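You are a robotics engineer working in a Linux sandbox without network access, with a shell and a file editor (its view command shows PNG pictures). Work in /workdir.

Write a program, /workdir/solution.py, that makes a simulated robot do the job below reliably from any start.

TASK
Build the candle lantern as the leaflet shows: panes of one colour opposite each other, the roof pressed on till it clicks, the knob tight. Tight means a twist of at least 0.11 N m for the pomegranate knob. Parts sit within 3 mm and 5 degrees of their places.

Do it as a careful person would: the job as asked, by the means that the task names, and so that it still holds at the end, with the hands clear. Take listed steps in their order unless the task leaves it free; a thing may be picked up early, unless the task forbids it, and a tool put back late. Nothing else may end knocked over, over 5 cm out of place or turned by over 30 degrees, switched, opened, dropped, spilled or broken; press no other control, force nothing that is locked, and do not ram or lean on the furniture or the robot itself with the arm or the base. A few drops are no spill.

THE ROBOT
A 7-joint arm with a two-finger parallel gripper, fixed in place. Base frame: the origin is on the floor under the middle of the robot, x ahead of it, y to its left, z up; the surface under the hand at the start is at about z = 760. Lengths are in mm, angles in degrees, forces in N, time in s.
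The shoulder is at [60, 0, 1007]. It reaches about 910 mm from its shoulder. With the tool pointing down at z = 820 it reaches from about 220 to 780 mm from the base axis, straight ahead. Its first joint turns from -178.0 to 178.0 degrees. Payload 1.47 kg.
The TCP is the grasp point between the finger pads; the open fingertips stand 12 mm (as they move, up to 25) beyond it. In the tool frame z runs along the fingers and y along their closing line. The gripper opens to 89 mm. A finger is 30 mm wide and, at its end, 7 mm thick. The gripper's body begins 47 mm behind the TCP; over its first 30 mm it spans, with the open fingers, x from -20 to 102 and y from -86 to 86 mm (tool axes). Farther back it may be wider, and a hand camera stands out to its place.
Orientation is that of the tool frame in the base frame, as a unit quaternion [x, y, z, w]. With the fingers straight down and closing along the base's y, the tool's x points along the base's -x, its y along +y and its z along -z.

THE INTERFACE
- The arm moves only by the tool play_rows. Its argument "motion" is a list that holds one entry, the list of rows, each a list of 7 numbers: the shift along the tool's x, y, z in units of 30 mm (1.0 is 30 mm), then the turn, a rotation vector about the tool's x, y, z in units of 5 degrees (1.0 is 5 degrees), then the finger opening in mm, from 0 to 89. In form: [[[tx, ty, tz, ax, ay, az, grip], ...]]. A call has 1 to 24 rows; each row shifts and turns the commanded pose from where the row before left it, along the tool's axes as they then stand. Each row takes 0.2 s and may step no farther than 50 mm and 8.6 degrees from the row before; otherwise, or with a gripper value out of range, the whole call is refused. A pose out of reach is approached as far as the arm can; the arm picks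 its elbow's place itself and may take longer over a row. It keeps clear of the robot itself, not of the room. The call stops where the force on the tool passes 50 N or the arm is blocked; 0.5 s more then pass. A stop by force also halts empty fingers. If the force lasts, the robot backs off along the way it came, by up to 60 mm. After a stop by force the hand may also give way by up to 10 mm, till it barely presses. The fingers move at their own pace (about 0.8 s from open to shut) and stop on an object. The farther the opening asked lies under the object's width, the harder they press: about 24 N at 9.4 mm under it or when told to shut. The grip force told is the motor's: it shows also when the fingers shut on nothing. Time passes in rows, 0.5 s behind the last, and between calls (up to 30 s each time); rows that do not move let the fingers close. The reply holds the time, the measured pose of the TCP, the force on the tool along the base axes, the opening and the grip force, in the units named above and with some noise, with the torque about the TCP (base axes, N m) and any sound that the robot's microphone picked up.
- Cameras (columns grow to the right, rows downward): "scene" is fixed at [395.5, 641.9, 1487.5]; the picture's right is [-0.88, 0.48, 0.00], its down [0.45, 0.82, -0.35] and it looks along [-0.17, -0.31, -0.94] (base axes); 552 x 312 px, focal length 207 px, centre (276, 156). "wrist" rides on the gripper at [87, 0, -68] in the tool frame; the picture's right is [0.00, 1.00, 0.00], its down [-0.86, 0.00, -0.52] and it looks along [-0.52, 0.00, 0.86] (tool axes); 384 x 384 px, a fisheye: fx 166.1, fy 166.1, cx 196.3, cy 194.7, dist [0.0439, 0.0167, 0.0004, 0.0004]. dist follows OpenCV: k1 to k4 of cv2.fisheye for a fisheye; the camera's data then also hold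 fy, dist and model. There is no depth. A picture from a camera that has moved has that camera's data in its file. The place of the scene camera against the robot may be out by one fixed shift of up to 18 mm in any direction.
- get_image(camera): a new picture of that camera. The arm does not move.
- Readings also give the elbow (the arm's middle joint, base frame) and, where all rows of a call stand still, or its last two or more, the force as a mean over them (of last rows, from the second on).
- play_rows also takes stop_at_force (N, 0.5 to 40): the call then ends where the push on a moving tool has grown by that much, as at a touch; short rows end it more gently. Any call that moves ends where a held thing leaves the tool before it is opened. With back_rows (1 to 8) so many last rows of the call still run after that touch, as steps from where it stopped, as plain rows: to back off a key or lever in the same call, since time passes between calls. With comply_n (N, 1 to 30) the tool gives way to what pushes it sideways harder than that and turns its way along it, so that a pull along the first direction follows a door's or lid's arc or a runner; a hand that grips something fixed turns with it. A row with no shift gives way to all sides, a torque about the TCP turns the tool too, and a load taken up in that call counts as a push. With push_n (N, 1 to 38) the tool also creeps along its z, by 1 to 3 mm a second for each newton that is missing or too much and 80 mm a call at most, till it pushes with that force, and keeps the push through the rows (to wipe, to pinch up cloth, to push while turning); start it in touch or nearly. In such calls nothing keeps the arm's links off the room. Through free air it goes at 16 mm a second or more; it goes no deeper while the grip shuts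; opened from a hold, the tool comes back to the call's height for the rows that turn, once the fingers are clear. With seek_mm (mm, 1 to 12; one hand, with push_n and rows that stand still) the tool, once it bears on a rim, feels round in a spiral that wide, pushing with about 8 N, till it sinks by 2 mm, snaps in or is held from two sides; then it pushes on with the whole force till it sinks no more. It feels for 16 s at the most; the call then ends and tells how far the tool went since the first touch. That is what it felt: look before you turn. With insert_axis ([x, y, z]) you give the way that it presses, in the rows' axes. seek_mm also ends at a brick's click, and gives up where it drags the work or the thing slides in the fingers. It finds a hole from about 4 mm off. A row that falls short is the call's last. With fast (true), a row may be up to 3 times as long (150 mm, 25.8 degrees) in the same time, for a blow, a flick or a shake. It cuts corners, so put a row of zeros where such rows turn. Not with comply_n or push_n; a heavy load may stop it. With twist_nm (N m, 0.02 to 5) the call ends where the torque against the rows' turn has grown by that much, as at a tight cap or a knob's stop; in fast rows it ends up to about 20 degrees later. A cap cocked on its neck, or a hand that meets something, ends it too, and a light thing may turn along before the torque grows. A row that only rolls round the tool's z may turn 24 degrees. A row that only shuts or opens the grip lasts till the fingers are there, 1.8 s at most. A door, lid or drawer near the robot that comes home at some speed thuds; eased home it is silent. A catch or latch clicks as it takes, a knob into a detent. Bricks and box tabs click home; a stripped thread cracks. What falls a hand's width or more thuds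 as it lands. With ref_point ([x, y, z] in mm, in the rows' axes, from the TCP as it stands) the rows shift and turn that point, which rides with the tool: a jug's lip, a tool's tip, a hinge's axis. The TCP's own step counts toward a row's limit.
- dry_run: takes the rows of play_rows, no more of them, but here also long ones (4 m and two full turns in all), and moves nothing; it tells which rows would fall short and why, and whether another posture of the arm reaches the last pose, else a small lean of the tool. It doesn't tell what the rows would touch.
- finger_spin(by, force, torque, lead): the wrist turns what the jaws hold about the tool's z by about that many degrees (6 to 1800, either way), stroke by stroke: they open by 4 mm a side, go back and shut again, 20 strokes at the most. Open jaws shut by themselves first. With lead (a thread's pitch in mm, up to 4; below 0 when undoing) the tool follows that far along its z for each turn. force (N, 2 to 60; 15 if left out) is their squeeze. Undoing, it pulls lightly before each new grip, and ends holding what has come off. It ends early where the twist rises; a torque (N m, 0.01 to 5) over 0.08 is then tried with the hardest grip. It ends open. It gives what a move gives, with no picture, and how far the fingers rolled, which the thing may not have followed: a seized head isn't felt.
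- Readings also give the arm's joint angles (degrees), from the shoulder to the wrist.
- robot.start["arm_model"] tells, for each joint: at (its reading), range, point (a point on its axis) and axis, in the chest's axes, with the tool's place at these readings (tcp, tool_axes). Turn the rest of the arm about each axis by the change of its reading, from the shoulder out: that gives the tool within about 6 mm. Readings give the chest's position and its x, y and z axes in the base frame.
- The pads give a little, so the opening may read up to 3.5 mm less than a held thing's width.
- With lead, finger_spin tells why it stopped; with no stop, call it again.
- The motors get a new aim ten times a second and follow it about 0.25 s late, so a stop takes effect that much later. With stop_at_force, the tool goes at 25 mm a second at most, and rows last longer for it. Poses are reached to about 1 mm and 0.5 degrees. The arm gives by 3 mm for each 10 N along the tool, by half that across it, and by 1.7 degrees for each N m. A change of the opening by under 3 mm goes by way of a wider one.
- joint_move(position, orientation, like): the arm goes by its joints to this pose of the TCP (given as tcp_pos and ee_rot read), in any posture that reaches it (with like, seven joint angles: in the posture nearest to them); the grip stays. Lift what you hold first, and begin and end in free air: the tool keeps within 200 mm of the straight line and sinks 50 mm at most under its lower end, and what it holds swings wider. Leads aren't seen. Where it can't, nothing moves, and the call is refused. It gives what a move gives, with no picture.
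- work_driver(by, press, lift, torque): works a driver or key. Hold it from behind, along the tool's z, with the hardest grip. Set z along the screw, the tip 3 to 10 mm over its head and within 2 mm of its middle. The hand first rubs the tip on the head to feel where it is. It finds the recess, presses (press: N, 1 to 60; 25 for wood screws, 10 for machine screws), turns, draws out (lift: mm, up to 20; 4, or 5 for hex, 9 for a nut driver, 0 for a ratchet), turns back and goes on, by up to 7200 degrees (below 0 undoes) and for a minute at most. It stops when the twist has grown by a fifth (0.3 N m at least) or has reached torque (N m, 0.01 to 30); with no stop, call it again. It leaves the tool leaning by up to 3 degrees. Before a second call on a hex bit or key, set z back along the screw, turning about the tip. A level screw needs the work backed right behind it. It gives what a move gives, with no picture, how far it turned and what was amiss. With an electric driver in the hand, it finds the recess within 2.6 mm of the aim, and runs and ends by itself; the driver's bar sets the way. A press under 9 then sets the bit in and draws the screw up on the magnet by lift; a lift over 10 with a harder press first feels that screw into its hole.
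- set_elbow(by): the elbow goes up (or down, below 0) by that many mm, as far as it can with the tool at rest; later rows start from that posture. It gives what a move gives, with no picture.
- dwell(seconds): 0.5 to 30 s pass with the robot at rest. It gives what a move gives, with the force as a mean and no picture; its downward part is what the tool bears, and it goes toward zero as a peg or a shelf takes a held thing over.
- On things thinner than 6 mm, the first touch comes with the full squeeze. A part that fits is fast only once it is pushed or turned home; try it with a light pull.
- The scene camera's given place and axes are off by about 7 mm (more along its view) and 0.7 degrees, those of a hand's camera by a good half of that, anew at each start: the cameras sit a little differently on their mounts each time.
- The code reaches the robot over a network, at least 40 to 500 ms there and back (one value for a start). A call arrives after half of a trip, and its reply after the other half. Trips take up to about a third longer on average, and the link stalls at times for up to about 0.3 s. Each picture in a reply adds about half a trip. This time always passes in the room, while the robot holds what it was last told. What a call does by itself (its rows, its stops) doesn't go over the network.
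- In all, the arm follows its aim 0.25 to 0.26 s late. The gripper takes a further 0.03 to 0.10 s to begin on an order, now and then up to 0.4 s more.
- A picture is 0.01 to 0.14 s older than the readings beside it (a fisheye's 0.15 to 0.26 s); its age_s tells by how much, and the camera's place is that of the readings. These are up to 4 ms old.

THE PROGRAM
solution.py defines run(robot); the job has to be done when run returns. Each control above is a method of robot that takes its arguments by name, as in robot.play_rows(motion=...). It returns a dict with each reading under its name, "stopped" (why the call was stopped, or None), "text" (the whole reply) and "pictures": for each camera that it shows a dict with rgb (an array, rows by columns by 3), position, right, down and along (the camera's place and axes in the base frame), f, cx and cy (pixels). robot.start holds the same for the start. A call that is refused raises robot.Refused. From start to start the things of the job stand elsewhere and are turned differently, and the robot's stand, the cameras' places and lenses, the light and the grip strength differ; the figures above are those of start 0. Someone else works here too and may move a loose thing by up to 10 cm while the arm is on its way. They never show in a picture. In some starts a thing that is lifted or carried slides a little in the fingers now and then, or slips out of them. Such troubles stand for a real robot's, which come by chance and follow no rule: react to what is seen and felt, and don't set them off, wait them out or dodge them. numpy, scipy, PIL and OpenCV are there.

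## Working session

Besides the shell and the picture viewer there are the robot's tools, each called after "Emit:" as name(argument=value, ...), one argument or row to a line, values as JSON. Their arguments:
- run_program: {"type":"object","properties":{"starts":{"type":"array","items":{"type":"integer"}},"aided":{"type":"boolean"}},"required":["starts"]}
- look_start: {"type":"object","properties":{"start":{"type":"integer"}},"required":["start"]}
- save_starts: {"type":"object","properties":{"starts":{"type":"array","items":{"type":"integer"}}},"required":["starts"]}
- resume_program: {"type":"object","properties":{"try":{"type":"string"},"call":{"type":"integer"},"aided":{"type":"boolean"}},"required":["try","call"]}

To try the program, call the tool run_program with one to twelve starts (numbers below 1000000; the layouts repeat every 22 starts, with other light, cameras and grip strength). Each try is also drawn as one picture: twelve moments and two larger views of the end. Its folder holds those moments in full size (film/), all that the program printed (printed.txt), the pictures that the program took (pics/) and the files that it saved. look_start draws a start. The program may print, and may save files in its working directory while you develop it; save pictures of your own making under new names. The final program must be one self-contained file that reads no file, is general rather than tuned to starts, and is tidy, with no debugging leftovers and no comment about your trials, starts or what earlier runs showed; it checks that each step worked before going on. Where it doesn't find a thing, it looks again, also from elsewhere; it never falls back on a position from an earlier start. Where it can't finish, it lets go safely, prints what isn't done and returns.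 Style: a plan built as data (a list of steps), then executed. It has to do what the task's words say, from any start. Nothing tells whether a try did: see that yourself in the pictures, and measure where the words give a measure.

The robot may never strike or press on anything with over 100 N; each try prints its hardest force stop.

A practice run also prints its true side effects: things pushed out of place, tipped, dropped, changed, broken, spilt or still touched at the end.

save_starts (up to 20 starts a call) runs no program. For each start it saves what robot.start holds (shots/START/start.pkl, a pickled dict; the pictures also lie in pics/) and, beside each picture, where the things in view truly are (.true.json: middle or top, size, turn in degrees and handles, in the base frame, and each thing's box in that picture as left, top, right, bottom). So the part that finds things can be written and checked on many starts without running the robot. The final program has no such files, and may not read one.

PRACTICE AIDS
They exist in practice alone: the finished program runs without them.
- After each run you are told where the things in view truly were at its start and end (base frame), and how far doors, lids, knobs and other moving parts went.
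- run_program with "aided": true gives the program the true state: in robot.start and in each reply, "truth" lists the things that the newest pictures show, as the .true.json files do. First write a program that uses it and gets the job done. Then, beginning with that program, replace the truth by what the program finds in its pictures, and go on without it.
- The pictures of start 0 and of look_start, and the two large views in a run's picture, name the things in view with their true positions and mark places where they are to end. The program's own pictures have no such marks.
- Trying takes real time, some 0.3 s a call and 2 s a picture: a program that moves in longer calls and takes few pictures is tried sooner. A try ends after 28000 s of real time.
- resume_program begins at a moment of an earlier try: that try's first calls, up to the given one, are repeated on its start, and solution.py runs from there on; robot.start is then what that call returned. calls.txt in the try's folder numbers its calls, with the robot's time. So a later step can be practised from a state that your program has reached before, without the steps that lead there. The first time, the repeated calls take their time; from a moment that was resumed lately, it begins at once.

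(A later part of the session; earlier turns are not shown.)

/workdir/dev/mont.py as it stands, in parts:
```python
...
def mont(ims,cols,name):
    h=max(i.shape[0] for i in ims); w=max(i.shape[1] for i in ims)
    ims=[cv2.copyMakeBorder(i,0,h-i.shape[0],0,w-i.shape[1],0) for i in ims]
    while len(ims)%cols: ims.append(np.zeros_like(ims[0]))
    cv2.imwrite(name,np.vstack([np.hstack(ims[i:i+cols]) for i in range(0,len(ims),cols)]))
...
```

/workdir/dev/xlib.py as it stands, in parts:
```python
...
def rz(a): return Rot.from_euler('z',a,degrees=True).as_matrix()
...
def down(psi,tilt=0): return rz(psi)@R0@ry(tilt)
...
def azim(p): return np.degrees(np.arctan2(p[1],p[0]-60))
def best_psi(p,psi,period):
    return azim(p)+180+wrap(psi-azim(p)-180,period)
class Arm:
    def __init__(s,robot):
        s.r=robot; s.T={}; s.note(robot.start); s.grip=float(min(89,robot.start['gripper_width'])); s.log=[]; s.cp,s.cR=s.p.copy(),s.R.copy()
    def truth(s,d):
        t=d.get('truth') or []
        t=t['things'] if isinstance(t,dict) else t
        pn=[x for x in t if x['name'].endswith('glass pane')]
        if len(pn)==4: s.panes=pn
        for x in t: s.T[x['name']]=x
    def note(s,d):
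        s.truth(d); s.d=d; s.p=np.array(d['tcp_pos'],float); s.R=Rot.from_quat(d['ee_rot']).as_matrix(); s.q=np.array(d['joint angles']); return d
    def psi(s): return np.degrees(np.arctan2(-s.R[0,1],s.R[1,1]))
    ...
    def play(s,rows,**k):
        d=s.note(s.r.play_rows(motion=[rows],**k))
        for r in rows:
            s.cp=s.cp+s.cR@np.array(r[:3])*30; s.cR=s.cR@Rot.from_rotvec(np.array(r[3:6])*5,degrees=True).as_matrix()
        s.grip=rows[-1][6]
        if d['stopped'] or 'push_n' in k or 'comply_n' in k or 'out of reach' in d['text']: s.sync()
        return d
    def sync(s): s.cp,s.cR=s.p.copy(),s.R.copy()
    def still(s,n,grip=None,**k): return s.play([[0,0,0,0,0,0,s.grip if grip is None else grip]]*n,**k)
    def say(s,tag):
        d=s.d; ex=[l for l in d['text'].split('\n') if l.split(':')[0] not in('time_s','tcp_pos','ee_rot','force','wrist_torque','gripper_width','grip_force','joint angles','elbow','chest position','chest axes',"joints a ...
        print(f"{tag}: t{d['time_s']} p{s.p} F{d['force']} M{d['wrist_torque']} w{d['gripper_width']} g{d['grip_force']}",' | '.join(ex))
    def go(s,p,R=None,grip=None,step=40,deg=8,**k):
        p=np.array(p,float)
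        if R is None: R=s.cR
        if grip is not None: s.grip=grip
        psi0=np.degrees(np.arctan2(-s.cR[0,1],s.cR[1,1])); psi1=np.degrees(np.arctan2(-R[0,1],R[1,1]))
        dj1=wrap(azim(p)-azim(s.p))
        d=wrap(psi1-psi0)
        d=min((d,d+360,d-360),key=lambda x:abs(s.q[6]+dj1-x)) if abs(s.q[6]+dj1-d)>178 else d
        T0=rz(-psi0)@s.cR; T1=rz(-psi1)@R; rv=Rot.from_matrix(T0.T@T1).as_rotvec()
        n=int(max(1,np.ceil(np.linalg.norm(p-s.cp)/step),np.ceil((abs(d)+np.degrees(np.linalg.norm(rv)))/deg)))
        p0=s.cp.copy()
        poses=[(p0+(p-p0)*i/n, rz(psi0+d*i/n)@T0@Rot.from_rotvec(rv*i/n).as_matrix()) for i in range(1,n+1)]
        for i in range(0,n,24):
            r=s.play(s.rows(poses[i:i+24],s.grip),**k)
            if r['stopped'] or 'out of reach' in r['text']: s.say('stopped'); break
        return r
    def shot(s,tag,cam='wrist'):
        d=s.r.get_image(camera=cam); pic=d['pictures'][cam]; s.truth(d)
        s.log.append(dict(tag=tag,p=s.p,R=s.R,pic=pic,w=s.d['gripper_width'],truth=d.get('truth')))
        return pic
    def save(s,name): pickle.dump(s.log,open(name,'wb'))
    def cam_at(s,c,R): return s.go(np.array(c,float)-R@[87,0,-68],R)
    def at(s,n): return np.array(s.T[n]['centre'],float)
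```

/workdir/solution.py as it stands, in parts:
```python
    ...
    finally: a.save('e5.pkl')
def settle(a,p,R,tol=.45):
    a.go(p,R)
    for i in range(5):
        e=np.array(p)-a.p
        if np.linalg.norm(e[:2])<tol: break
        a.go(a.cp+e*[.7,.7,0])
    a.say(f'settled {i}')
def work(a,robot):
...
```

Emit:
resume_program(
  try="runs/008_start0",
  call=170,
  aided=true,
)

```text
start 0: the program ran to its end; ended at 248 s after 35 calls; force stops 0; side effects: lantern knob is still touched; picture: runs/009_start0/film.png
truly, at the start (base frame, mm): lantern frame middle [372.0, 486.0, 819.0], turned -136.0 degrees; lantern candle middle [368.0, 326.0, 786.0], turned -156.0 degrees; red glass pane middle [103.0, 552.0, 821.0], turned -53.0 degrees; green glass pane middle [149.0, 587.0, 821.0], turned -53.0 degrees; red glass pane middle [242.0, 657.0, 821.0], turned -53.0 degrees; green glass pane middle [196.0, 622.0, 821.0], turned -53.0 degrees; lantern roof middle [571.0, 130.0, 802.0], turned -38.0 degrees; pomegranate knob middle [328.0, 256.0, 780.0], turned 146.0 degrees; glass pane board middle [173.0, 604.0, 773.0], turned -53.0 degrees
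truly, at the end (base frame, mm): lantern frame middle [372.0, 486.0, 819.0], turned -136.0 degrees; green glass pane middle [405.0, 519.0, 826.0], turned -46.0 degrees; lantern roof middle [372.0, 486.0, 903.0], turned -45.0 degrees; pomegranate knob middle [376.0, 490.0, 956.0], turned 146.0 degrees; glass pane board middle [172.0, 604.0, 773.0], turned -53.0 degrees; lantern leaflet middle [714.0, 502.0, 893.0], turned -45.0 degrees; lantern roof board middle [542.0, 243.0, 764.0], turned -41.0 degrees; glass measuring jug middle [514.0, 827.0, 809.0], turned -87.0 degrees
push 16: t204.5 p[372.9 486.7 934.5] F[0.8, 1.2, 14.6] M[0.02, 0.0, -0.1] w35.9 g23.7 mean force: [0.79, 1.54, 14.79]
push 20: t206.4 p[372.9 486.7 934.4] F[-0.6, -0.6, 19.8] M[-0.06, 0.05, -0.12] w35.9 g24.1 mean force: [-0.23, -0.11, 18.27]
push 24: t208.4 p[373.  486.7 931.1] F[-0.4, -0.3, 20.9] M[-0.04, -0.02, -0.12] w35.9 g23.9 mean force: [-1.36, -1.31, 20.56]
push 28: t210.3 p[372.8 486.9 929.9] F[-1.4, -2.4, 27.6] M[-0.13, 0.07, -0.14] w35.9 g24.0 mean force: [-1.4, -1.31, 24.66]
push 32: t212.3 p[372.9 486.9 929.8] F[-3.0, -3.6, 31.6] M[-0.25, 0.12, -0.12] w35.9 g23.6 mean force: [-2.67, -3.28, 30.13]
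push 36: t214.2 p[372.9 486.9 929.7] F[-4.0, -5.2, 34.6] M[-0.31, 0.2, -0.15] w35.9 g23.8 mean force: [-3.66, -5.1, 33.8]
{'name': 'lantern roof', 'centre': [372.0, 486.0, 903.0], 'size': [120.0, 120.0, 66.0], 'yaw': -45.0, 'tilt': 0, 'foot_top_z': [870.0, 936.0]}
relax: t216.2 p[372.8 486.8 929.9] F[4.7, 6.6, 1.3] M[0.26, -0.2, -0.09] w35.9 g23.6 mean force: [2.84, 4.86, 9.83]
{'name': 'lantern roof', 'centre': [372.0, 486.0, 903.0], 'size': [120.0, 120.0, 66.0], 'yaw': -45.0, 'tilt': 0, 'foot_top_z': [870.0, 936.0]}
settled 4: t231.1 p[328.3 256.7 839.8] F[-0.3, 0.3, -0.4] M[0.0, 0.02, 0.04] w50.2 g0.0 
knob grip: t233.5 p[324.  251.5 795.6] F[-0.6, 0.1, -0.5] M[0.04, -0.01, 0.0] w29.5 g23.6 mean force: [-0.26, 0.17, 0.42]
lifted: t237.4 p[ 326.4  253.1 1020.1] F[-0.1, -1.4, -1.5] M[0.03, 0.02, 0.01] w29.5 g23.8 mean force: [0.0, 0.1, -0.76]
settled 4: t245.7 p[371.6 486.5 974. ] F[0.5, -0.1, -0.6] M[0.0, 0.01, 0.05] w29.5 g24.4 
stopped: t247.5 p[371.8 486.4 971.9] F[0.1, -0.2, 0.4] M[-0.02, -0.01, 0.02] w29.5 g24.3 stopped in row 3: the force on the tool changed by as much as was asked; the commanded pose now lies on the row's line, as far along as the tool got
knob touch: t247.5 p[371.8 486.4 971.9] F[0.1, -0.2, 0.4] M[-0.02, -0.01, 0.02] w29.5 g24.3 stopped in row 3: the force on the tool changed by as much as was asked; the commanded pose now lies on the row's line, as far along as the tool got
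{'name': 'pomegranate knob', 'centre': [376.0, 490.0, 956.0], 'size': [30.0, 30.0, 40.0], 'yaw': 146.0, 'tilt': 0, 'foot_top_z': [936.0, 976.0]}
```

```bash
cd /workdir && python3 - <<'E'
s=open('dev/xlib.py').read()
s=s.replace("""        if d['stopped'] or 'push_n' in k or 'comply_n' in k or 'out of reach' in d['text']: s.sync()
""","""        if d['stopped'] or 'push_n' in k or 'comply_n' in k or 'out of reach' in d['text']: s.sync()
        elif np.linalg.norm(d['force'])<3 and not s.contact:
            e=s.p-s.cp; al=.4 if np.linalg.norm(e)<2 else .8
            s.cp=s.cp+al*e; s.cR=Rot.from_rotvec(.4*Rot.from_matrix(s.R@s.cR.T).as_rotvec()).as_matrix()@s.cR
        if set(d)-KNOWN: print('   EXTRA',{x:d[x] for x in set(d)-KNOWN},s.p,d['force'])
""").replace("class Arm:","""KNOWN={'stopped','text','time_s','tcp_pos','ee_rot','force','wrist_torque','gripper_width','grip_force','joint angles','elbow',"joints allow a turn about the tool's z of",'chest position','chest axes','truth','pictures','mean force'}
class Arm:
    contact=False""").replace("""' | '.join(ex))""","""' | '.join(ex).replace('the force on the tool changed by as much as was asked; the commanded pose now lies on the row\\'s line, as far along as the tool got','FORCE'))""")
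s+='''
def settle(a,p,R,tol=.45):
    for i in range(6):
        a.go(p,R)
        if np.linalg.norm((np.array(p)-a.p)[:2])<tol: break
    a.say(f'settled {i}')
'''
open('dev/xlib.py','w').write(s)
E
cat > dev/e5.py <<'E'
def run(robot):
    a=Arm(robot); a.grip=0
    try: work(a,robot)
    finally: a.save('e5.pkl')
def work(a,robot):
    F=np.array([371.6,485.9]); y=best_psi(F,-135.5,90); UP=1020
    a.say('start')
    settle(a,[373.6,487.6,950],down(y))
    a.go(a.cp-[0,0,25],step=2,stop_at_force=3); a.say('roof touch')
    for n in (3,5,8,12,16):
        a.still(6,0,push_n=n); a.say(f'push {n}')
    a.shot('r in'); print(a.T['lantern roof'])
    a.still(4,0,push_n=2); a.say('relax')
    a.contact=True
    for i in range(5):
        a.go(a.cp+[0,0,1.5]); a.still(2); a.say('pull')
    a.go(a.cp-[0,0,7.5]); a.say('back')
    a.contact=False
    a.still(1,56); a.sync(); a.go([*F,UP],down(y)); a.shot('r done'); print(a.T['lantern roof'])
    P=np.array([328,256,780.]); psi=best_psi(P,0,1)
    a.go([P[0],P[1],UP],down(psi),grip=50); a.shot('k'); P=a.at('pomegranate knob')
    settle(a,[P[0],P[1],840],down(psi)); a.go([P[0],P[1],795]); a.still(1,0); a.say('knob grip'); a.shot('k held'); off=a.R.T@(P-a.p)
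    a.go([P[0],P[1],UP]); a.still(3); a.say('lifted'); a.shot('k held')
    a.go([*F,UP],down(y)); settle(a,np.r_[F,936+20+5]-down(y)@[off[0],0,off[2]],down(y)); a.shot('k over')
    a.go(a.cp-[0,0,20],step=2,stop_at_force=3); a.say('knob touch'); a.shot('k on'); print(a.T['pomegranate knob'])
E
cat dev/xlib.py dev/e5.py > solution.py; sed -n 132,144p runs/008_start0/calls.txt
```

```text
132 168.9 s get_image
133 170.7 s play_rows
134 172.0 s play_rows
135 172.3 s get_image
136 175.4 s play_rows
137 177.2 s play_rows
138 178.1 s play_rows
139 179.8 s play_rows
140 180.1 s get_image
141 180.5 s get_image
142 182.7 s play_rows
143 183.7 s play_rows
144 184.8 s play_rows
```

Emit:
resume_program(
  try="runs/008_start0",
  call=139,
  aided=true,
)

```text
start 0: the program ran to its end; ended at 233 s after 51 calls; force stops 0; side effects: lantern knob is still touched; picture: runs/010_start0/film.png
truly, at the start (base frame, mm): lantern frame middle [372.0, 486.0, 819.0], turned -136.0 degrees; lantern candle middle [368.0, 326.0, 786.0], turned -156.0 degrees; red glass pane middle [103.0, 552.0, 821.0], turned -53.0 degrees; green glass pane middle [149.0, 587.0, 821.0], turned -53.0 degrees; red glass pane middle [242.0, 657.0, 821.0], turned -53.0 degrees; green glass pane middle [196.0, 622.0, 821.0], turned -53.0 degrees; lantern roof middle [571.0, 130.0, 802.0], turned -38.0 degrees; pomegranate knob middle [328.0, 256.0, 780.0], turned 146.0 degrees; glass pane board middle [173.0, 604.0, 773.0], turned -53.0 degrees
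truly, at the end (base frame, mm): lantern frame middle [372.0, 486.0, 819.0], turned -136.0 degrees; green glass pane middle [405.0, 519.0, 826.0], turned -46.0 degrees; lantern roof middle [372.0, 486.0, 903.0], turned -46.0 degrees; pomegranate knob middle [372.0, 486.0, 956.0], turned 147.0 degrees; glass pane board middle [172.0, 604.0, 773.0], turned -53.0 degrees; lantern leaflet middle [714.0, 502.0, 893.0], turned -45.0 degrees; lantern roof board middle [542.0, 243.0, 764.0], turned -41.0 degrees; glass measuring jug middle [514.0, 827.0, 809.0], turned -87.0 degrees
-3.25, 5.91]
push 12: t187.0 p[373.  487.1 934.7] F[-3.6, -6.4, 10.5] M[-0.29, -0.03, 0.0] w36.2 g23.8 mean force: [-3.18, -4.89, 9.91]
push 16: t189.0 p[373.  487.  934.7] F[-4.5, -7.0, 15.8] M[-0.34, 0.05, 0.02] w36.2 g24.0 mean force: [-4.36, -6.66, 14.07]
{'name': 'lantern roof', 'centre': [372.0, 486.0, 903.0], 'size': [120.0, 120.0, 66.0], 'yaw': -46.0, 'tilt': 0, 'foot_top_z': [870.0, 936.0]}
relax: t191.0 p[373.  487.  934.7] F[1.0, 0.7, -1.8] M[-0.04, -0.11, -0.04] w36.2 g23.8 mean force: [-0.47, -0.61, 2.98]
pull: t193.1 p[373.  487.  934.7] F[-0.5, 0.5, -5.6] M[-0.07, -0.09, -0.06] w36.2 g23.8 mean force: [0.32, 0.64, -5.36]
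   EXTRA {'heard': 'pop'} [373.6 487.9 938.5] [0.4, -0.5, -0.4]
pull: t195.2 p[373.6 487.9 938.5] F[0.4, -0.5, -0.4] M[-0.01, -0.06, 0.01] w36.2 g23.8 mean force: [-1.26, -1.41, -1.28] | heard: pop
pull: t197.5 p[373.6 487.8 939. ] F[0.4, 0.0, -0.7] M[0.01, -0.03, -0.03] w36.2 g24.2 mean force: [-0.17, -0.35, -1.44]
pull: t199.6 p[373.6 488.  940.3] F[-0.8, 0.1, -1.0] M[0.0, 0.02, 0.04] w36.2 g23.8 mean force: [-0.1, 0.09, -1.53]
pull: t201.8 p[373.6 487.8 942.3] F[-0.6, 0.9, -0.7] M[-0.02, 0.0, -0.02] w36.2 g23.5 mean force: [-0.06, 0.17, -1.3]
   EXTRA {'heard': 'snap'} [373.1 487.3 934.8] [-2.8, -3.2, -1.7]
back: t202.8 p[373.1 487.3 934.8] F[-2.8, -3.2, -1.7] M[0.05, -0.29, -0.03] w36.2 g23.8 heard: snap
{'name': 'lantern roof', 'centre': [372.0, 486.0, 903.0], 'size': [120.0, 120.0, 66.0], 'yaw': -46.0, 'tilt': 0, 'foot_top_z': [870.0, 936.0]}
settled 4: t214.2 p[328.3 256.  840.1] F[0.2, 1.1, 0.9] M[0.02, -0.02, 0.0] w50.3 g0.0 
knob grip: t216.7 p[327.5 256.2 794.9] F[-0.7, -0.5, -0.1] M[0.01, 0.02, 0.03] w29.5 g24.3 mean force: [0.23, -0.22, 0.09]
lifted: t220.4 p[ 327.1  256.1 1019.3] F[-0.1, -0.3, -0.7] M[0.0, 0.02, -0.01] w29.5 g23.9 mean force: [0.04, -0.05, -0.9]
settled 5: t230.2 p[372.1 484.4 975.5] F[0.1, -0.7, -1.1] M[-0.02, 0.0, 0.0] w29.5 g24.1 
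   EXTRA {'stopped in row 4': "the force on the tool changed by as much as was asked; the commanded pose now lies on the row's line, as far along as the tool got"} [371.8 485.9 970.8] [1.4, 2.4, -0.8]
stopped: t232.2 p[371.8 485.9 970.8] F[1.4, 2.4, -0.8] M[0.02, 0.0, -0.01] w29.5 g24.4 stopped in row 4: FORCE
knob touch: t232.2 p[371.8 485.9 970.8] F[1.4, 2.4, -0.8] M[0.02, 0.0, -0.01] w29.5 g24.4 stopped in row 4: FORCE
{'name': 'pomegranate knob', 'centre': [372.0, 486.0, 956.0], 'size': [30.0, 30.0, 40.0], 'yaw': 147.0, 'tilt': 0, 'foot_top_z': [936.0, 976.0]}
```

```bash
cd /workdir; head -9 runs/010_start0/printed.txt | cut -c1-220; tail -3 runs/010_start0/calls.txt; cat > dev/e6.py <<'E'
def run(robot):
    a=Arm(robot); a.grip=0
    try: work(a,robot)
    finally: a.save('e6.pkl')
def work(a,robot):
    a.say('start')
    a.still(6,0,push_n=3); a.say('push')
    for i in range(8):
        d=a.note(robot.finger_spin(by=360,force=15,torque=0.15,lead=1.25)); a.sync(); a.say('spin'); a.grip=d['gripper_width']
        a.shot('spin'); print(a.T['pomegranate knob'])
        if 'twist' in d['text'] or 'tight' in d['text']: break
E
cat dev/xlib.py dev/e6.py > solution.py
```

```text
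start: t170.2 p[371.5 484.5 949.3] F[0.7, -0.5, -0.8] M[-0.03, 0.03, 0.02] w36.2 g24.7 
settled 5: t176.2 p[373.2 488.1 949.3] F[0.0, 0.1, -1.5] M[0.01, 0.02, 0.0] w36.2 g24.3 
   EXTRA {'heard': 'snap', 'stopped in row 10': "the force on the tool changed by as much as was asked; the commanded pose now lies on the row's line, as far along as the tool got"} [372.9 487.2 934.7] [0.5, 0.1, -2.0]
stopped: t179.2 p[372.9 487.2 934.7] F[0.5, 0.1, -2.0] M[-0.08, -0.1, 0.03] w36.2 g23.6 heard: snap | stopped in row 10: FORCE
roof touch: t179.2 p[372.9 487.2 934.7] F[0.5, 0.1, -2.0] M[-0.08, -0.1, 0.03] w36.2 g23.6 heard: snap | stopped in row 10: FORCE
push 3: t181.1 p[372.9 487.  934.7] F[-0.1, 0.6, 0.8] M[-0.24, -0.1, 0.0] w36.2 g23.9 mean force: [-1.05, -1.73, 1.72]
push 5: t183.1 p[372.9 487.  934.7] F[-0.3, 0.5, 2.3] M[-0.22, -0.07, -0.06] w36.2 g24.5 mean force: [-0.85, -0.88, 3.34]
push 8: t185.1 p[372.9 487.1 934.7] F[-2.9, -3.2, 6.0] M[-0.24, -0.08, -0.03] w36.2 g24.4 mean force: [-2.36, -3.25, 5.91]
push 12: t187.0 p[373.  487.1 934.7] F[-3.6, -6.4, 10.5] M[-0.29, -0.03, 0.0] w36.2 g23.8 mean force: [-3.18, -4.89, 9.91]
188 230.5 s get_image
189 232.2 s play_rows
190 232.4 s get_image
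```

Emit:
resume_program(
  try="runs/010_start0",
  call=189,
  aided=true,
)

```text
start 0: the program ran to its end; ended at 390 s after 13 calls; force stops 0; side effects: none; picture: runs/011_start0/film.png
truly, at the start (base frame, mm): lantern frame middle [372.0, 486.0, 819.0], turned -136.0 degrees; lantern candle middle [368.0, 326.0, 786.0], turned -156.0 degrees; red glass pane middle [103.0, 552.0, 821.0], turned -53.0 degrees; green glass pane middle [149.0, 587.0, 821.0], turned -53.0 degrees; red glass pane middle [242.0, 657.0, 821.0], turned -53.0 degrees; green glass pane middle [196.0, 622.0, 821.0], turned -53.0 degrees; lantern roof middle [571.0, 130.0, 802.0], turned -38.0 degrees; pomegranate knob middle [328.0, 256.0, 780.0], turned 146.0 degrees; glass pane board middle [173.0, 604.0, 773.0], turned -53.0 degrees
truly, at the end (base frame, mm): lantern frame middle [372.0, 486.0, 819.0], turned -136.0 degrees; red glass pane middle [405.0, 453.0, 826.0], turned -135.0 degrees; lantern roof middle [372.0, 486.0, 904.0], turned -45.0 degrees; pomegranate knob middle [372.0, 486.0, 950.0], turned 48.0 degrees; glass pane board middle [172.0, 604.0, 773.0], turned -53.0 degrees; lantern leaflet middle [714.0, 502.0, 893.0], turned -45.0 degrees; lantern roof board middle [542.0, 243.0, 764.0], turned -41.0 degrees; silicone spatula middle [496.0, 843.0, 854.0], turned 118.0 degrees; glass measuring jug middle [514.0, 827.0, 809.0], turned -87.0 degrees
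start: t229.9 p[371.5 485.1 969.8] F[0.8, -0.3, -1.3] M[-0.02, 0.03, 0.03] w29.8 g24.7 heard: pop | stopped in row 4: FORCE
push: t231.8 p[371.6 485.2 969.8] F[-1.3, -1.5, 2.7] M[-0.04, 0.04, 0.02] w29.8 g24.2 mean force: [-0.81, -1.36, 2.3]
spin: t259.7 p[371.5 485.5 968.8] F[0.0, -0.1, 0.9] M[0.0, 0.02, 0.0] w44.9 g0.1 mean force: [0.15, 0.04, 0.06] | fingers rolled: 360.0 | strokes: 4
{'name': 'pomegranate knob', 'centre': [372.0, 486.0, 954.0], 'size': [30.0, 30.0, 40.0], 'yaw': 146.0, 'tilt': 0, 'foot_top_z': [934.0, 974.0]}
spin: t288.2 p[371.6 485.4 968.6] F[-0.7, -0.1, 0.2] M[-0.01, 0.0, 0.01] w44.9 g0.1 mean force: [0.01, 0.09, 0.05] | fingers rolled: 360.0 | strokes: 4
{'name': 'pomegranate knob', 'centre': [372.0, 486.0, 954.0], 'size': [30.0, 30.0, 40.0], 'yaw': 146.0, 'tilt': 0, 'foot_top_z': [934.0, 974.0]}
spin: t317.1 p[371.  485.6 968.3] F[0.0, 0.7, -0.2] M[-0.02, 0.0, 0.0] w44.9 g0.0 mean force: [0.05, 0.0, 0.11] | fingers rolled: 360.0 | strokes: 4
{'name': 'pomegranate knob', 'centre': [372.0, 486.0, 953.0], 'size': [30.0, 30.0, 40.0], 'yaw': 146.0, 'tilt': 0, 'foot_top_z': [933.0, 973.0]}
spin: t345.7 p[370.2 487.1 968.6] F[0.0, 0.6, -0.6] M[-0.01, 0.0, 0.0] w44.9 g0.0 mean force: [0.01, -0.05, -0.01] | fingers rolled: 360.0 | strokes: 4
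{'name': 'pomegranate knob', 'centre': [372.0, 486.0, 952.0], 'size': [30.0, 30.0, 40.0], 'yaw': 145.0, 'tilt': 0, 'foot_top_z': [932.0, 972.0]}
spin: t374.3 p[368.9 486.9 969.8] F[-0.5, -0.2, 0.4] M[0.0, 0.02, -0.01] w44.9 g0.0 mean force: [0.27, -0.05, -0.24] | fingers rolled: 360.0 | strokes: 4
{'name': 'pomegranate knob', 'centre': [372.0, 486.0, 951.0], 'size': [30.0, 30.0, 40.0], 'yaw': 145.0, 'tilt': 0, 'foot_top_z': [931.0, 971.0]}
spin: t389.2 p[369.9 487.  969.5] F[1.0, 0.1, -0.9] M[0.0, 0.02, 0.02] w44.9 g0.0 mean force: [-0.03, 0.19, 0.11] | fingers rolled: 83.0 | strokes: 3 | stopped: the twist at the wrist rose to the torque asked for
{'name': 'pomegranate knob', 'centre': [372.0, 486.0, 950.0], 'size': [30.0, 30.0, 40.0], 'yaw': 48.0, 'tilt': 0, 'foot_top_z': [930.0, 970.0]}
```

```bash
cd /workdir && tail -3 runs/011_start0/calls.txt; cat > dev/e6.py <<'E'
def run(robot):
    a=Arm(robot); a.grip=45
    try: work(a,robot)
    finally: a.save('e6.pkl')
def work(a,robot):
    a.say('start')
    settle(a,[371.7,485.8,966],a.cR)
    a.contact=True
    a.still(1,0); a.say('grip')
    a.still(6,0,push_n=12); a.say('push')
    a.still(4,0,push_n=2); a.say('relax')
    for i in range(14):
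        a.play([[0,0,0,0,0,2/5,0]]+[[0]*7]*3); a.say(f'turn {a.psi():.1f}')
        if i%3==0: a.shot('k'); print(a.T['pomegranate knob']['yaw'],a.T['lantern frame']['yaw'],a.T['lantern roof']['centre'])
    a.still(1,45)
    for tq in (.2,.3,.45,.7):
        d=a.note(robot.finger_spin(by=90,force=30,torque=tq,lead=1)); a.sync(); a.say(f'spin {tq}'); a.grip=d['gripper_width']
        a.shot('spin'); print(a.T['pomegranate knob']['yaw'],a.T['lantern frame']['yaw'],a.T['lantern roof']['centre'])
E
cat dev/xlib.py dev/e6.py > solution.py
```

```text
200 374.6 s get_image
201 389.2 s finger_spin
202 389.5 s get_image
```

Emit:
resume_program(
  try="runs/011_start0",
  call=201,
  aided=true,
)

```text
start 0: the program ran to its end; ended at 488 s after 37 calls; force stops 0; side effects: none; picture: runs/012_start0/film.png
truly, at the start (base frame, mm): lantern frame middle [372.0, 486.0, 819.0], turned -136.0 degrees; lantern candle middle [368.0, 326.0, 786.0], turned -156.0 degrees; red glass pane middle [103.0, 552.0, 821.0], turned -53.0 degrees; green glass pane middle [149.0, 587.0, 821.0], turned -53.0 degrees; red glass pane middle [242.0, 657.0, 821.0], turned -53.0 degrees; green glass pane middle [196.0, 622.0, 821.0], turned -53.0 degrees; lantern roof middle [571.0, 130.0, 802.0], turned -38.0 degrees; pomegranate knob middle [328.0, 256.0, 780.0], turned 146.0 degrees; glass pane board middle [173.0, 604.0, 773.0], turned -53.0 degrees
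truly, at the end (base frame, mm): lantern frame middle [372.0, 486.0, 819.0], turned -136.0 degrees; lantern roof middle [372.0, 486.0, 903.0], turned -47.0 degrees; pomegranate knob middle [372.0, 486.0, 949.0], turned 45.0 degrees; glass pane board middle [172.0, 604.0, 773.0], turned -53.0 degrees; lantern roof board middle [542.0, 243.0, 764.0], turned -41.0 degrees; lantern leaflet middle [714.0, 502.0, 893.0], turned -45.0 degrees; silicone spatula middle [496.0, 843.0, 854.0], turned 118.0 degrees; glass measuring jug middle [514.0, 827.0, 809.0], turned -87.0 degrees
e: [0.57, -0.12, 2.81]
turn 119.5: t404.4 p[371.5 486.2 965.6] F[0.4, -0.6, 4.2] M[-0.07, 0.16, 0.22] w30.2 g24.6 mean force: [0.57, -0.42, 3.89]
turn 117.5: t406.1 p[371.5 486.3 965.5] F[1.2, -0.2, 3.3] M[-0.02, 0.02, 0.18] w30.2 g23.9 mean force: [1.48, 0.34, 2.52]
45.0 -136.0 [372.0, 486.0, 903.0]
turn 115.8: t407.9 p[371.3 486.5 965.5] F[3.3, 2.2, 2.9] M[-0.02, -0.05, 0.29] w30.2 g23.8 mean force: [2.17, 2.13, 1.79]
turn 113.7: t409.5 p[371.2 486.6 965.5] F[2.4, 2.9, 2.7] M[0.01, 0.01, 0.24] w30.2 g23.8 mean force: [2.19, 2.37, 1.65]
turn 111.6: t411.0 p[371.3 486.3 965.5] F[2.5, 2.1, 2.5] M[0.01, -0.03, 0.21] w29.8 g24.4 mean force: [1.92, 1.84, 1.76]
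45.0 -136.0 [372.0, 486.0, 903.0]
turn 109.8: t413.0 p[371.4 486.  965.5] F[2.2, 1.9, 2.0] M[-0.02, 0.03, 0.25] w29.8 g23.9 mean force: [1.71, 2.07, 1.98]
turn 107.6: t414.6 p[371.5 486.3 965.4] F[0.7, 0.6, 2.5] M[-0.03, -0.02, 0.35] w29.8 g24.3 mean force: [0.83, 1.14, 2.35]
turn 105.7: t416.1 p[371.6 486.2 965.3] F[0.3, 0.1, 4.1] M[-0.04, 0.01, 0.34] w29.8 g23.4 mean force: [1.26, -0.17, 2.88]
45.0 -136.0 [372.0, 486.0, 903.0]
turn 103.9: t418.2 p[371.5 486.6 965.3] F[2.0, 1.7, 3.2] M[0.02, -0.03, 0.39] w29.8 g23.1 mean force: [2.28, 1.44, 2.31]
turn 101.9: t419.7 p[371.4 486.7 965.3] F[2.6, 2.0, 2.5] M[-0.05, 0.03, 0.34] w29.8 g23.1 mean force: [2.46, 2.13, 2.57]
turn 99.7: t421.2 p[371.5 486.3 965.2] F[1.4, 1.2, 2.1] M[0.0, 0.0, 0.28] w29.8 g24.3 mean force: [2.04, 1.93, 2.47]
45.0 -136.0 [372.0, 486.0, 903.0]
turn 97.4: t423.2 p[371.5 485.8 965.2] F[2.1, 1.8, 2.5] M[0.0, 0.02, 0.31] w29.8 g24.3 mean force: [1.89, 1.94, 2.35]
spin 0.2: t442.9 p[371.3 486.6 965.1] F[0.3, -0.1, -0.3] M[-0.01, 0.01, -0.01] w44.9 g0.0 mean force: [-0.07, 0.04, -0.06] | fingers rolled: 2.0 | strokes: 2 | stopped: the twist at the wrist rose to the torque asked for
47.0 -136.0 [372.0, 486.0, 903.0]
spin 0.3: t455.6 p[371.3 486.9 965.4] F[0.3, 0.5, -0.1] M[0.05, 0.04, 0.02] w44.9 g0.1 mean force: [0.04, 0.02, 0.06] | fingers rolled: 2.0 | strokes: 2 | stopped: the twist at the wrist rose to the torque asked for
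49.0 -136.0 [372.0, 486.0, 903.0]
spin 0.45: t472.1 p[371.6 486.4 965.2] F[0.2, -0.1, -0.4] M[-0.03, -0.02, -0.01] w44.9 g0.1 mean force: [0.11, 0.16, -0.2] | fingers rolled: 90.0 | strokes: 2
45.0 -136.0 [372.0, 486.0, 903.0]
spin 0.7: t487.4 p[371.6 486.5 964.6] F[-0.3, 0.2, -0.6] M[0.01, -0.02, -0.01] w44.9 g0.1 mean force: [-0.03, 0.04, -0.27] | fingers rolled: 90.0 | strokes: 2
45.0 -136.0 [372.0, 486.0, 903.0]
```

```bash
cd /workdir && head -10 runs/012_start0/printed.txt | cut -c1-200; grep -c heard runs/012_start0/printed.txt; grep heard runs/012_start0/printed.txt
```

```text
start: t388.6 p[369.4 488.  970.4] F[0.7, -0.5, 0.6] M[0.03, 0.06, 0.03] w44.7 g0.1 mean force: [-0.17, 0.21, 0.11] | fingers rolled: 83.0 | strokes: 3 | stopped: the twist at the wrist rose to the to
settled 5: t394.4 p[371.1 485.8 967. ] F[0.3, 0.4, 0.0] M[0.03, -0.01, 0.0] w44.7 g0.0 
grip: t395.8 p[371.2 485.8 967. ] F[0.3, 0.2, 0.1] M[-0.02, 0.03, 0.0] w30.2 g23.6 mean force: [0.15, 0.26, 0.21]
push: t397.8 p[371.6 486.2 965.6] F[-1.8, -6.0, 12.6] M[-0.16, 0.13, -0.01] w29.5 g24.0 mean force: [-1.67, -2.92, 10.12]
relax: t399.3 p[371.6 486.2 965.6] F[-0.4, -0.3, 2.8] M[0.01, 0.02, -0.03] w29.5 g24.1 mean force: [0.12, -0.21, 4.35]
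turn 123.4: t400.9 p[371.6 486.3 965.6] F[0.7, 0.6, 2.7] M[-0.02, 0.0, 0.19] w29.5 g23.8 mean force: [-0.15, -0.3, 2.85]
51.0 -136.0 [372.0, 486.0, 903.0]
turn 121.6: t402.8 p[371.6 486.3 965.6] F[0.6, -0.1, 2.0] M[-0.04, 0.0, 0.22] w29.5 g24.2 mean force: [0.57, -0.12, 2.81]
turn 119.5: t404.4 p[371.5 486.2 965.6] F[0.4, -0.6, 4.2] M[-0.07, 0.16, 0.22] w30.2 g24.6 mean force: [0.57, -0.42, 3.89]
turn 117.5: t406.1 p[371.5 486.3 965.5] F[1.2, -0.2, 3.3] M[-0.02, 0.02, 0.18] w30.2 g23.9 mean force: [1.48, 0.34, 2.52]
0
```

```bash
cd /workdir && cat > dev/e7.py <<'E'
def run(robot):
    a=Arm(robot)
    try: work(a,robot)
    finally: a.save('d.pkl')
def stretch(p,R):
    z=R[:,2]; d=np.array(p)-246.8*z-[60,0,1007]; ax=d@z
    return np.hypot(ax,np.sqrt(d@d-ax*ax)-76)
def rel(a,name,tag,near=None):
    a.shot(tag); t=a.log[-1]['truth']; t=t['things'] if isinstance(t,dict) else t
    c=[x for x in t if x['name']==name]
    if not c: print(tag,'not seen',a.d['gripper_width']); return
    x=min(c,key=lambda x:np.linalg.norm(np.array(x['centre'])-a.p))
    print(f"{tag} t{a.d['time_s']}",np.round(a.R.T@(np.array(x['centre'])-a.p)),'tilt',x['tilt'],'w',a.d['gripper_width'])
def work(a,robot):
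    azs=[-22,14,50,86]
    if abs(azim(a.p)-azs[0])>abs(azim(a.p)-azs[-1]): azs=azs[::-1]
    a.go(np.r_[a.p[:2],1100])
    for az in azs:
        R=down(az+180,20); a.cam_at(np.r_[(rz(az)@[490,0,0])[:2]+[60,0],1190],R); a.shot('survey')
    F=a.at('lantern frame'); y=best_psi(F,a.T['lantern frame']['yaw'],90)
    a.go([F[0],F[1],1010],down(y)); a.shot('f')
    for dpsi,h,dx,tilt in ((-90,905,60,0),(0,930,0,20),(90,905,20,0)):
        R=down(y+dpsi); a.go(np.array([F[0],F[1],h])-R@[dx,0,0],down(y+dpsi,tilt)); a.shot('f')
    a.go(np.r_[a.cp[:2],960])
    P=np.mean([p['centre'] for p in a.panes[:2]],0); psi=best_psi(P,a.panes[0]['yaw'],180)
    for dp in (0,60):
        a.go([P[0],P[1],930],down(best_psi(P,psi+dp,180))); a.shot('panes')
    for n,g,dz in (('red glass pane',26,54),('lantern candle',60,22),('lantern roof',56,34),('pomegranate knob',50,15)):
        t=a.panes[0] if 'pane' in n else a.T[n]
        P=np.array(t['centre']); a.go(np.r_[a.cp[:2],1000]); a.go([P[0],P[1],980],down(best_psi(P,0,1)),grip=89); a.shot('high '+n)
        t=a.panes[0] if 'pane' in n else a.T[n]; P=np.array(t['centre'])
        psi=best_psi(P,t['yaw'],180 if 'pane' in n else 90 if 'roof' in n else 1)
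        for dp in (70,0):
            a.go([P[0],P[1],905],down(psi+dp)); a.shot('hover '+n)
        F=a.at('lantern frame')
        if t['tilt']>10 or np.linalg.norm((P-F)[:2])<(150 if 'roof' in n else 125): continue
        a.still(1,g); a.go([P[0],P[1],P[2]+dz],step=6,stop_at_force=8)
        if a.d['stopped']: a.go([P[0],P[1],905]); continue
        a.still(1,0); home=a.p.copy(); R=a.R.copy(); rel(a,n,n[-6:]+' grip')
        a.go([P[0],P[1],905],step=10); a.go([P[0],P[1],1010]); rel(a,n,n[-6:]+' lifted')
        a.go([F[0],F[1],1010],down(y)); rel(a,n,n[-6:]+' over')
        a.go([P[0],P[1],1010],R); settle(a,home+[0,0,25],R,.7); rel(a,n,n[-6:]+' back')
        a.go(home,step=4,stop_at_force=4); a.still(1,g); a.go([P[0],P[1],905])
E
cat dev/xlib.py dev/e7.py | sed "s/    a.say(f'settled {i}')/    pass/; s/if set(d)-KNOWN: print.*/if 'heard' in d: print('   HEARD',d['heard'],d['time_s'])/; s/s.say('stopped'); break/print('stop',str(r['stopped'])[:40]) if 'stop_at_force' not in k else 0; break/" > solution.py
```

```text
(no output)
```

Emit:
run_program(
  starts=[101,102,103,104,105,106],
  aided=true,
)

```text
start 101: the program ran to its end; ended at 124 s after 90 calls; force stops 0; side effects: none; picture: runs/013_start101/film.png
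truly, at the start (base frame, mm): lantern frame middle [297.0, 296.0, 819.0], turned -36.0 degrees; lantern candle middle [386.0, 230.0, 786.0], turned 134.0 degrees; red glass pane middle [97.0, 495.0, 821.0], turned -63.0 degrees; green glass pane middle [149.0, 522.0, 821.0], turned -63.0 degrees; red glass pane middle [252.0, 575.0, 821.0], turned -63.0 degrees; green glass pane middle [200.0, 549.0, 821.0], turned -63.0 degrees; lantern roof middle [585.0, 51.0, 799.0], turned 128.0 degrees; pomegranate knob middle [444.0, 274.0, 775.0], turned 18.0 degrees; lantern roof board middle [520.0, 181.0, 764.0], turned -45.0 degrees
truly, at the end (base frame, mm): lantern frame middle [297.0, 296.0, 819.0], turned -36.0 degrees; lantern candle middle [386.0, 230.0, 786.0], turned 134.0 degrees; red glass pane middle [95.0, 496.0, 821.0], turned -63.0 degrees; green glass pane middle [149.0, 522.0, 821.0], turned -63.0 degrees; red glass pane middle [252.0, 575.0, 821.0], turned -63.0 degrees; green glass pane middle [200.0, 549.0, 821.0], turned -63.0 degrees; lantern roof middle [584.0, 51.0, 799.0], turned 128.0 degrees; pomegranate knob middle [444.0, 274.0, 775.0], turned 18.0 degrees; lantern roof board middle [520.0, 181.0, 764.0], turned -45.0 degrees; lantern leaflet middle [685.0, 492.0, 893.0], turned -38.0 degrees; spoon rest middle [774.0, 181.0, 774.0], turned 39.0 degrees; glass pane board middle [175.0, 535.0, 773.0], turned -63.0 degrees
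s pane grip t53.4 [ 0. -1. 54.] tilt 0 w 2.8
stop stopped in row 1: the held thing left th
s pane lifted t55.8 [-1.  1. 88.] tilt 0 w 0.0
s pane over t58.2 [ 198. -201.  190.] tilt 0 w 0.0
s pane back t65.4 [ 2.  0. 79.] tilt 0 w 0.0
n roof grip t94.2 [ 1. -2. 35.] tilt 5 w 37.3
n roof lifted t98.0 [ 1. -1. 36.] tilt 3 w 36.2
n roof over t101.5 [ 1. -1. 37.] tilt 3 w 36.2
n roof back t110.8 [ 0. -1. 36.] tilt 3 w 36.2

start 102: the program ran to its end; ended at 163 s after 116 calls; force stops 0; side effects: none; picture: runs/013_start102/film.png
truly, at the start (base frame, mm): lantern frame middle [349.0, 503.0, 819.0], turned 36.0 degrees; lantern candle middle [438.0, 393.0, 795.0], turned -24.0 degrees; red glass pane middle [-13.0, 663.0, 821.0], turned -64.0 degrees; green glass pane middle [39.0, 689.0, 821.0], turned -64.0 degrees; red glass pane middle [143.0, 740.0, 821.0], turned -64.0 degrees; green glass pane middle [91.0, 715.0, 821.0], turned -64.0 degrees; lantern roof middle [216.0, 403.0, 793.0], turned -45.0 degrees; pomegranate knob middle [479.0, 146.0, 780.0], turned -51.0 degrees; lantern roof board middle [441.0, 325.0, 764.0], turned -47.0 degrees
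truly, at the end (base frame, mm): lantern frame middle [349.0, 503.0, 819.0], turned 36.0 degrees; lantern candle middle [439.0, 392.0, 795.0], turned -24.0 degrees; red glass pane middle [-12.0, 663.0, 821.0], turned -64.0 degrees; green glass pane middle [39.0, 689.0, 821.0], turned -64.0 degrees; lantern roof middle [313.0, 347.0, 799.0], turned 50.0 degrees; pomegranate knob middle [463.0, 187.0, 775.0], turned -32.0 degrees; lantern roof board middle [441.0, 325.0, 764.0], turned -47.0 degrees; sponge middle [675.0, -3.0, 776.0]; spoon rest middle [703.0, 322.0, 774.0], turned 39.0 degrees; trivet middle [891.0, 99.0, 769.0], turned -40.0 degrees
s pane grip t50.5 [-1. -0. 54.] tilt 0 w 3.0
s pane lifted t53.2 [-0.  1. 52.] tilt 0 w 3.0
s pane over t56.2 [-0.  1. 54.] tilt 0 w 3.0
s pane back t65.1 [-0.  0. 58.] tilt 1 w 3.0
candle grip t86.4 [ 1. -0. 21.] tilt 0 w 39.8
candle lifted t90.2 [ 1. -0. 21.] tilt 0 w 39.8
candle over t91.8 [ 1.  1. 23.] tilt 0 w 39.8
candle back t95.9 [ 1. -0. 22.] tilt 0 w 39.8
n roof grip t114.9 [ 0.  0. 34.] tilt 0 w 35.7
n roof lifted t118.5 [ 1.  0. 34.] tilt 0 w 35.7
stop stopped in row 5: the held thing left th
n roof over t120.7 [-124.  103.  211.] tilt 129 w 0.3
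n roof back t124.7 [ 28. 104.  53.] tilt 129 w 0.3
e knob grip t146.0 [ 1. -0. 15.] tilt 0 w 29.5
stop stopped in row 10: the held thing left t
e knob lifted t150.1 [ -1. -22. 234.] tilt 73 w 0.1
e knob over t152.9 [-98. 344. 234.] tilt 73 w 0.1
e knob back t158.1 [ -0. -22.  45.] tilt 73 w 0.1

start 103: the program ran to its end; ended at 141 s after 102 calls; force stops 0; side effects: none; picture: runs/013_start103/film.png
truly, at the start (base frame, mm): lantern frame middle [277.0, 365.0, 819.0], turned 50.0 degrees; lantern candle middle [325.0, 282.0, 780.0], turned -130.0 degrees; red glass pane middle [115.0, 592.0, 821.0], turned -70.0 degrees; green glass pane middle [170.0, 612.0, 821.0], turned -70.0 degrees; red glass pane middle [279.0, 652.0, 821.0], turned -70.0 degrees; green glass pane middle [224.0, 632.0, 821.0], turned -70.0 degrees; lantern roof middle [531.0, 263.0, 802.0], turned 154.0 degrees; pomegranate knob middle [401.0, 389.0, 780.0], turned 95.0 degrees; lantern roof board middle [528.0, 262.0, 764.0], turned -48.0 degrees
truly, at the end (base frame, mm): lantern frame middle [277.0, 365.0, 819.0], turned 50.0 degrees; lantern candle middle [325.0, 282.0, 780.0], turned -130.0 degrees; red glass pane middle [115.0, 592.0, 821.0], turned -70.0 degrees; green glass pane middle [170.0, 612.0, 821.0], turned -70.0 degrees; red glass pane middle [279.0, 652.0, 821.0], turned -70.0 degrees; green glass pane middle [224.0, 632.0, 821.0], turned -70.0 degrees; lantern roof middle [533.0, 263.0, 802.0], turned 154.0 degrees; pomegranate knob middle [402.0, 388.0, 780.0], turned 95.0 degrees; lantern roof board middle [528.0, 262.0, 764.0], turned -48.0 degrees; glass pane board middle [197.0, 622.0, 773.0], turned -70.0 degrees; lantern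 leaflet middle [699.0, 577.0, 893.0], turned -35.0 degrees; spoon rest middle [774.0, 251.0, 774.0], turned 39.0 degrees
s pane grip t50.3 [ 1. -0. 54.] tilt 0 w 2.9
s pane lifted t53.1 [ 1. -0. 53.] tilt 0 w 2.9
s pane over t55.5 [ 1.  0. 54.] tilt 0 w 2.9
s pane back t60.9 [ 1.  0. 53.] tilt 0 w 2.9
n roof grip t90.5 [-0. -0. 33.] tilt 0 w 36.2
n roof lifted t94.1 [ 0. -0. 39.] tilt 0 w 36.2
n roof over t96.3 [-0. -0. 38.] tilt 0 w 36.2
n roof back t104.0 [-0.  0. 44.] tilt 0 w 36.2
e knob grip t123.6 [ 0. -0. 14.] tilt 0 w 29.6
e knob lifted t128.1 [ 1. -0. 13.] tilt 0 w 29.6
e knob over t129.6 [ 1. -1. 15.] tilt 0 w 29.6
e knob back t136.0 [ 1. -1. 16.] tilt 0 w 29.6

start 104: the program ran to its end; ended at 128 s after 103 calls; force stops 0; side effects: none; picture: runs/013_start104/film.png
truly, at the start (base frame, mm): lantern frame middle [417.0, 200.0, 819.0], turned -147.0 degrees; lantern candle middle [296.0, 62.0, 795.0], turned 6.0 degrees; red glass pane middle [359.0, 448.0, 821.0], turned -98.0 degrees; green glass pane middle [416.0, 441.0, 821.0], turned -98.0 degrees; red glass pane middle [531.0, 425.0, 821.0], turned -98.0 degrees; green glass pane middle [474.0, 433.0, 821.0], turned -98.0 degrees; lantern roof middle [475.0, 16.0, 802.0], turned 66.0 degrees; pomegranate knob middle [345.0, -144.0, 775.0], turned 50.0 degrees; glass pane board middle [445.0, 437.0, 773.0], turned -98.0 degrees
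truly, at the end (base frame, mm): lantern frame middle [417.0, 200.0, 819.0], turned -147.0 degrees; lantern candle middle [296.0, 62.0, 795.0], turned 6.0 degrees; red glass pane middle [359.0, 448.0, 821.0], turned -98.0 degrees; green glass pane middle [416.0, 441.0, 821.0], turned -98.0 degrees; green glass pane middle [474.0, 433.0, 821.0], turned -98.0 degrees; lantern roof middle [477.0, 17.0, 802.0], turned 66.0 degrees; pomegranate knob middle [346.0, -144.0, 775.0], turned 49.0 degrees; lantern roof board middle [424.0, -18.0, 764.0], turned -87.0 degrees; sponge middle [375.0, -430.0, 776.0]; spoon rest middle [625.0, -220.0, 774.0], turned -6.0 degrees
s pane grip t46.4 [-0. -0. 55.] tilt 0 w 3.0
s pane lifted t48.8 [ 0. -0. 54.] tilt 0 w 3.0
s pane over t50.9 [ 0. -1. 54.] tilt 0 w 3.0
s pane back t55.9 [-1. -0. 55.] tilt 0 w 3.0
candle grip t75.2 [-0. -0. 22.] tilt 0 w 39.7
candle lifted t78.9 [ 0. -0. 22.] tilt 0 w 39.7
candle over t80.7 [-1. -0. 21.] tilt 1 w 39.7
candle back t87.7 [-1. -0. 22.] tilt 0 w 39.7
n roof grip t105.0 [ 1.  0. 35.] tilt 0 w 35.9
n roof lifted t108.4 [ 1. -0. 35.] tilt 0 w 35.9
n roof over t110.8 [ 1.  0. 35.] tilt 0 w 35.9
n roof back t115.2 [ 0. -0. 35.] tilt 0 w 35.9

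start 105: the program ran to its end; ended at 194 s after 114 calls; force stops 0; side effects: none; picture: runs/013_start105/film.png
truly, at the start (base frame, mm): lantern frame middle [499.0, 186.0, 819.0], turned -1.0 degrees; lantern candle middle [293.0, -197.0, 786.0], turned -125.0 degrees; red glass pane middle [364.0, 399.0, 821.0], turned -86.0 degrees; green glass pane middle [422.0, 403.0, 821.0], turned -86.0 degrees; red glass pane middle [537.0, 410.0, 821.0], turned -86.0 degrees; green glass pane middle [480.0, 406.0, 821.0], turned -86.0 degrees; lantern roof middle [374.0, -22.0, 802.0], turned 6.0 degrees; pomegranate knob middle [372.0, 83.0, 780.0], turned 114.0 degrees; glass pane board middle [451.0, 405.0, 773.0], turned -86.0 degrees; lantern roof board middle [483.0, -75.0, 764.0], turned -93.0 degrees
truly, at the end (base frame, mm): lantern frame middle [499.0, 186.0, 819.0], turned -1.0 degrees; lantern candle middle [294.0, -197.0, 786.0], turned -125.0 degrees; red glass pane middle [364.0, 400.0, 821.0], turned -86.0 degrees; green glass pane middle [422.0, 403.0, 821.0], turned -86.0 degrees; red glass pane middle [537.0, 410.0, 821.0], turned -86.0 degrees; green glass pane middle [480.0, 406.0, 821.0], turned -86.0 degrees; lantern roof middle [375.0, -22.0, 802.0], turned 6.0 degrees; pomegranate knob middle [373.0, 83.0, 780.0], turned 114.0 degrees; lantern roof board middle [483.0, -75.0, 764.0], turned -93.0 degrees; glass pane board middle [451.0, 405.0, 773.0], turned -86.0 degrees; lantern leaflet middle [801.0, 1.0, 893.0], turned -90.0 degrees
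s pane grip t58.6 [-0.  0. 54.] tilt 0 w 2.5
s pane lifted t62.1 [ 0. -0. 61.] tilt 0 w 2.5
s pane over t65.8 [ 0. -0. 60.] tilt 0 w 2.5
s pane back t72.0 [-0. -0. 60.] tilt 0 w 2.5
candle grip t96.5 [-1.  0. 22.] tilt 0 w 39.7
candle lifted t101.2 [ 0. -0. 22.] tilt 0 w 39.7
candle over t105.5 [-1.  0. 22.] tilt 0 w 39.7
candle back t114.0 [-0. -0. 22.] tilt 0 w 39.7
n roof grip t139.3 [ 0. -0. 35.] tilt 0 w 35.7
n roof lifted t143.5 [-0.  0. 35.] tilt 0 w 35.7
n roof over t146.9 [ 0. -0. 34.] tilt 0 w 35.7
n roof back t152.0 [-0.  0. 38.] tilt 0 w 35.7
e knob grip t175.7 [-1.  0. 15.] tilt 0 w 29.9
e knob lifted t180.9 [ 0.  1. 15.] tilt 0 w 29.9
e knob over t183.4 [-0.  0. 15.] tilt 1 w 29.9
e knob back t187.8 [ 0. -1. 15.] tilt 0 w 29.9

start 106: the program ran to its end; ended at 114 s after 84 calls; force stops 0; side effects: none; picture: runs/013_start106/film.png
truly, at the start (base frame, mm): lantern frame middle [404.0, 437.0, 819.0], turned -37.0 degrees; lantern candle middle [459.0, 300.0, 790.0], turned 150.0 degrees; red glass pane middle [154.0, 528.0, 821.0], turned -38.0 degrees; green glass pane middle [190.0, 574.0, 821.0], turned -38.0 degrees; red glass pane middle [261.0, 666.0, 821.0], turned -38.0 degrees; green glass pane middle [225.0, 620.0, 821.0], turned -38.0 degrees; lantern roof middle [590.0, 74.0, 800.0], turned 179.0 degrees; pomegranate knob middle [322.0, 345.0, 780.0], turned 7.0 degrees; lantern roof board middle [542.0, 214.0, 764.0], turned -42.0 degrees
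truly, at the end (base frame, mm): lantern frame middle [404.0, 437.0, 819.0], turned -37.0 degrees; lantern candle middle [459.0, 300.0, 790.0], turned 150.0 degrees; red glass pane middle [153.0, 527.0, 821.0], turned -38.0 degrees; green glass pane middle [190.0, 574.0, 821.0], turned -38.0 degrees; red glass pane middle [261.0, 666.0, 821.0], turned -38.0 degrees; green glass pane middle [225.0, 620.0, 821.0], turned -38.0 degrees; lantern roof middle [592.0, 76.0, 800.0], turned 179.0 degrees; pomegranate knob middle [322.0, 345.0, 780.0], turned 7.0 degrees; lantern roof board middle [542.0, 214.0, 764.0], turned -42.0 degrees; glass pane board middle [207.0, 597.0, 773.0], turned -38.0 degrees; lantern leaflet middle [719.0, 533.0, 893.0], turned -39.0 degrees
s pane grip t48.8 [ 1.  0. 53.] tilt 0 w 2.7
s pane lifted t51.6 [ 2.  0. 53.] tilt 0 w 2.7
s pane over t54.7 [ 2. -0. 54.] tilt 0 w 2.7
s pane back t60.0 [ 1. -0. 54.] tilt 0 w 2.7
n roof grip t88.3 [ 1. -1. 35.] tilt 5 w 36.2
n roof lifted t92.0 [ 1. -0. 35.] tilt 5 w 36.2
n roof over t94.9 [ 1. -1. 36.] tilt 4 w 36.2
n roof back t100.8 [ 1. -1. 35.] tilt 5 w 36.2
```

```bash
cd /workdir && python3 - <<'E'
import sys; sys.path.insert(0,'dev')
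from vis0 import *; from mont import *
ims=[]
for s in (101,102,105):
    L=pickle.load(open(f'runs/013_start{s}/d.pkl','rb'))
    ims+=[up(e['pic']['rgb'],1) for e in L if e['tag']=='survey']
mont(ims,4,'pics/v.png')
E
```

```text
(no output)
```

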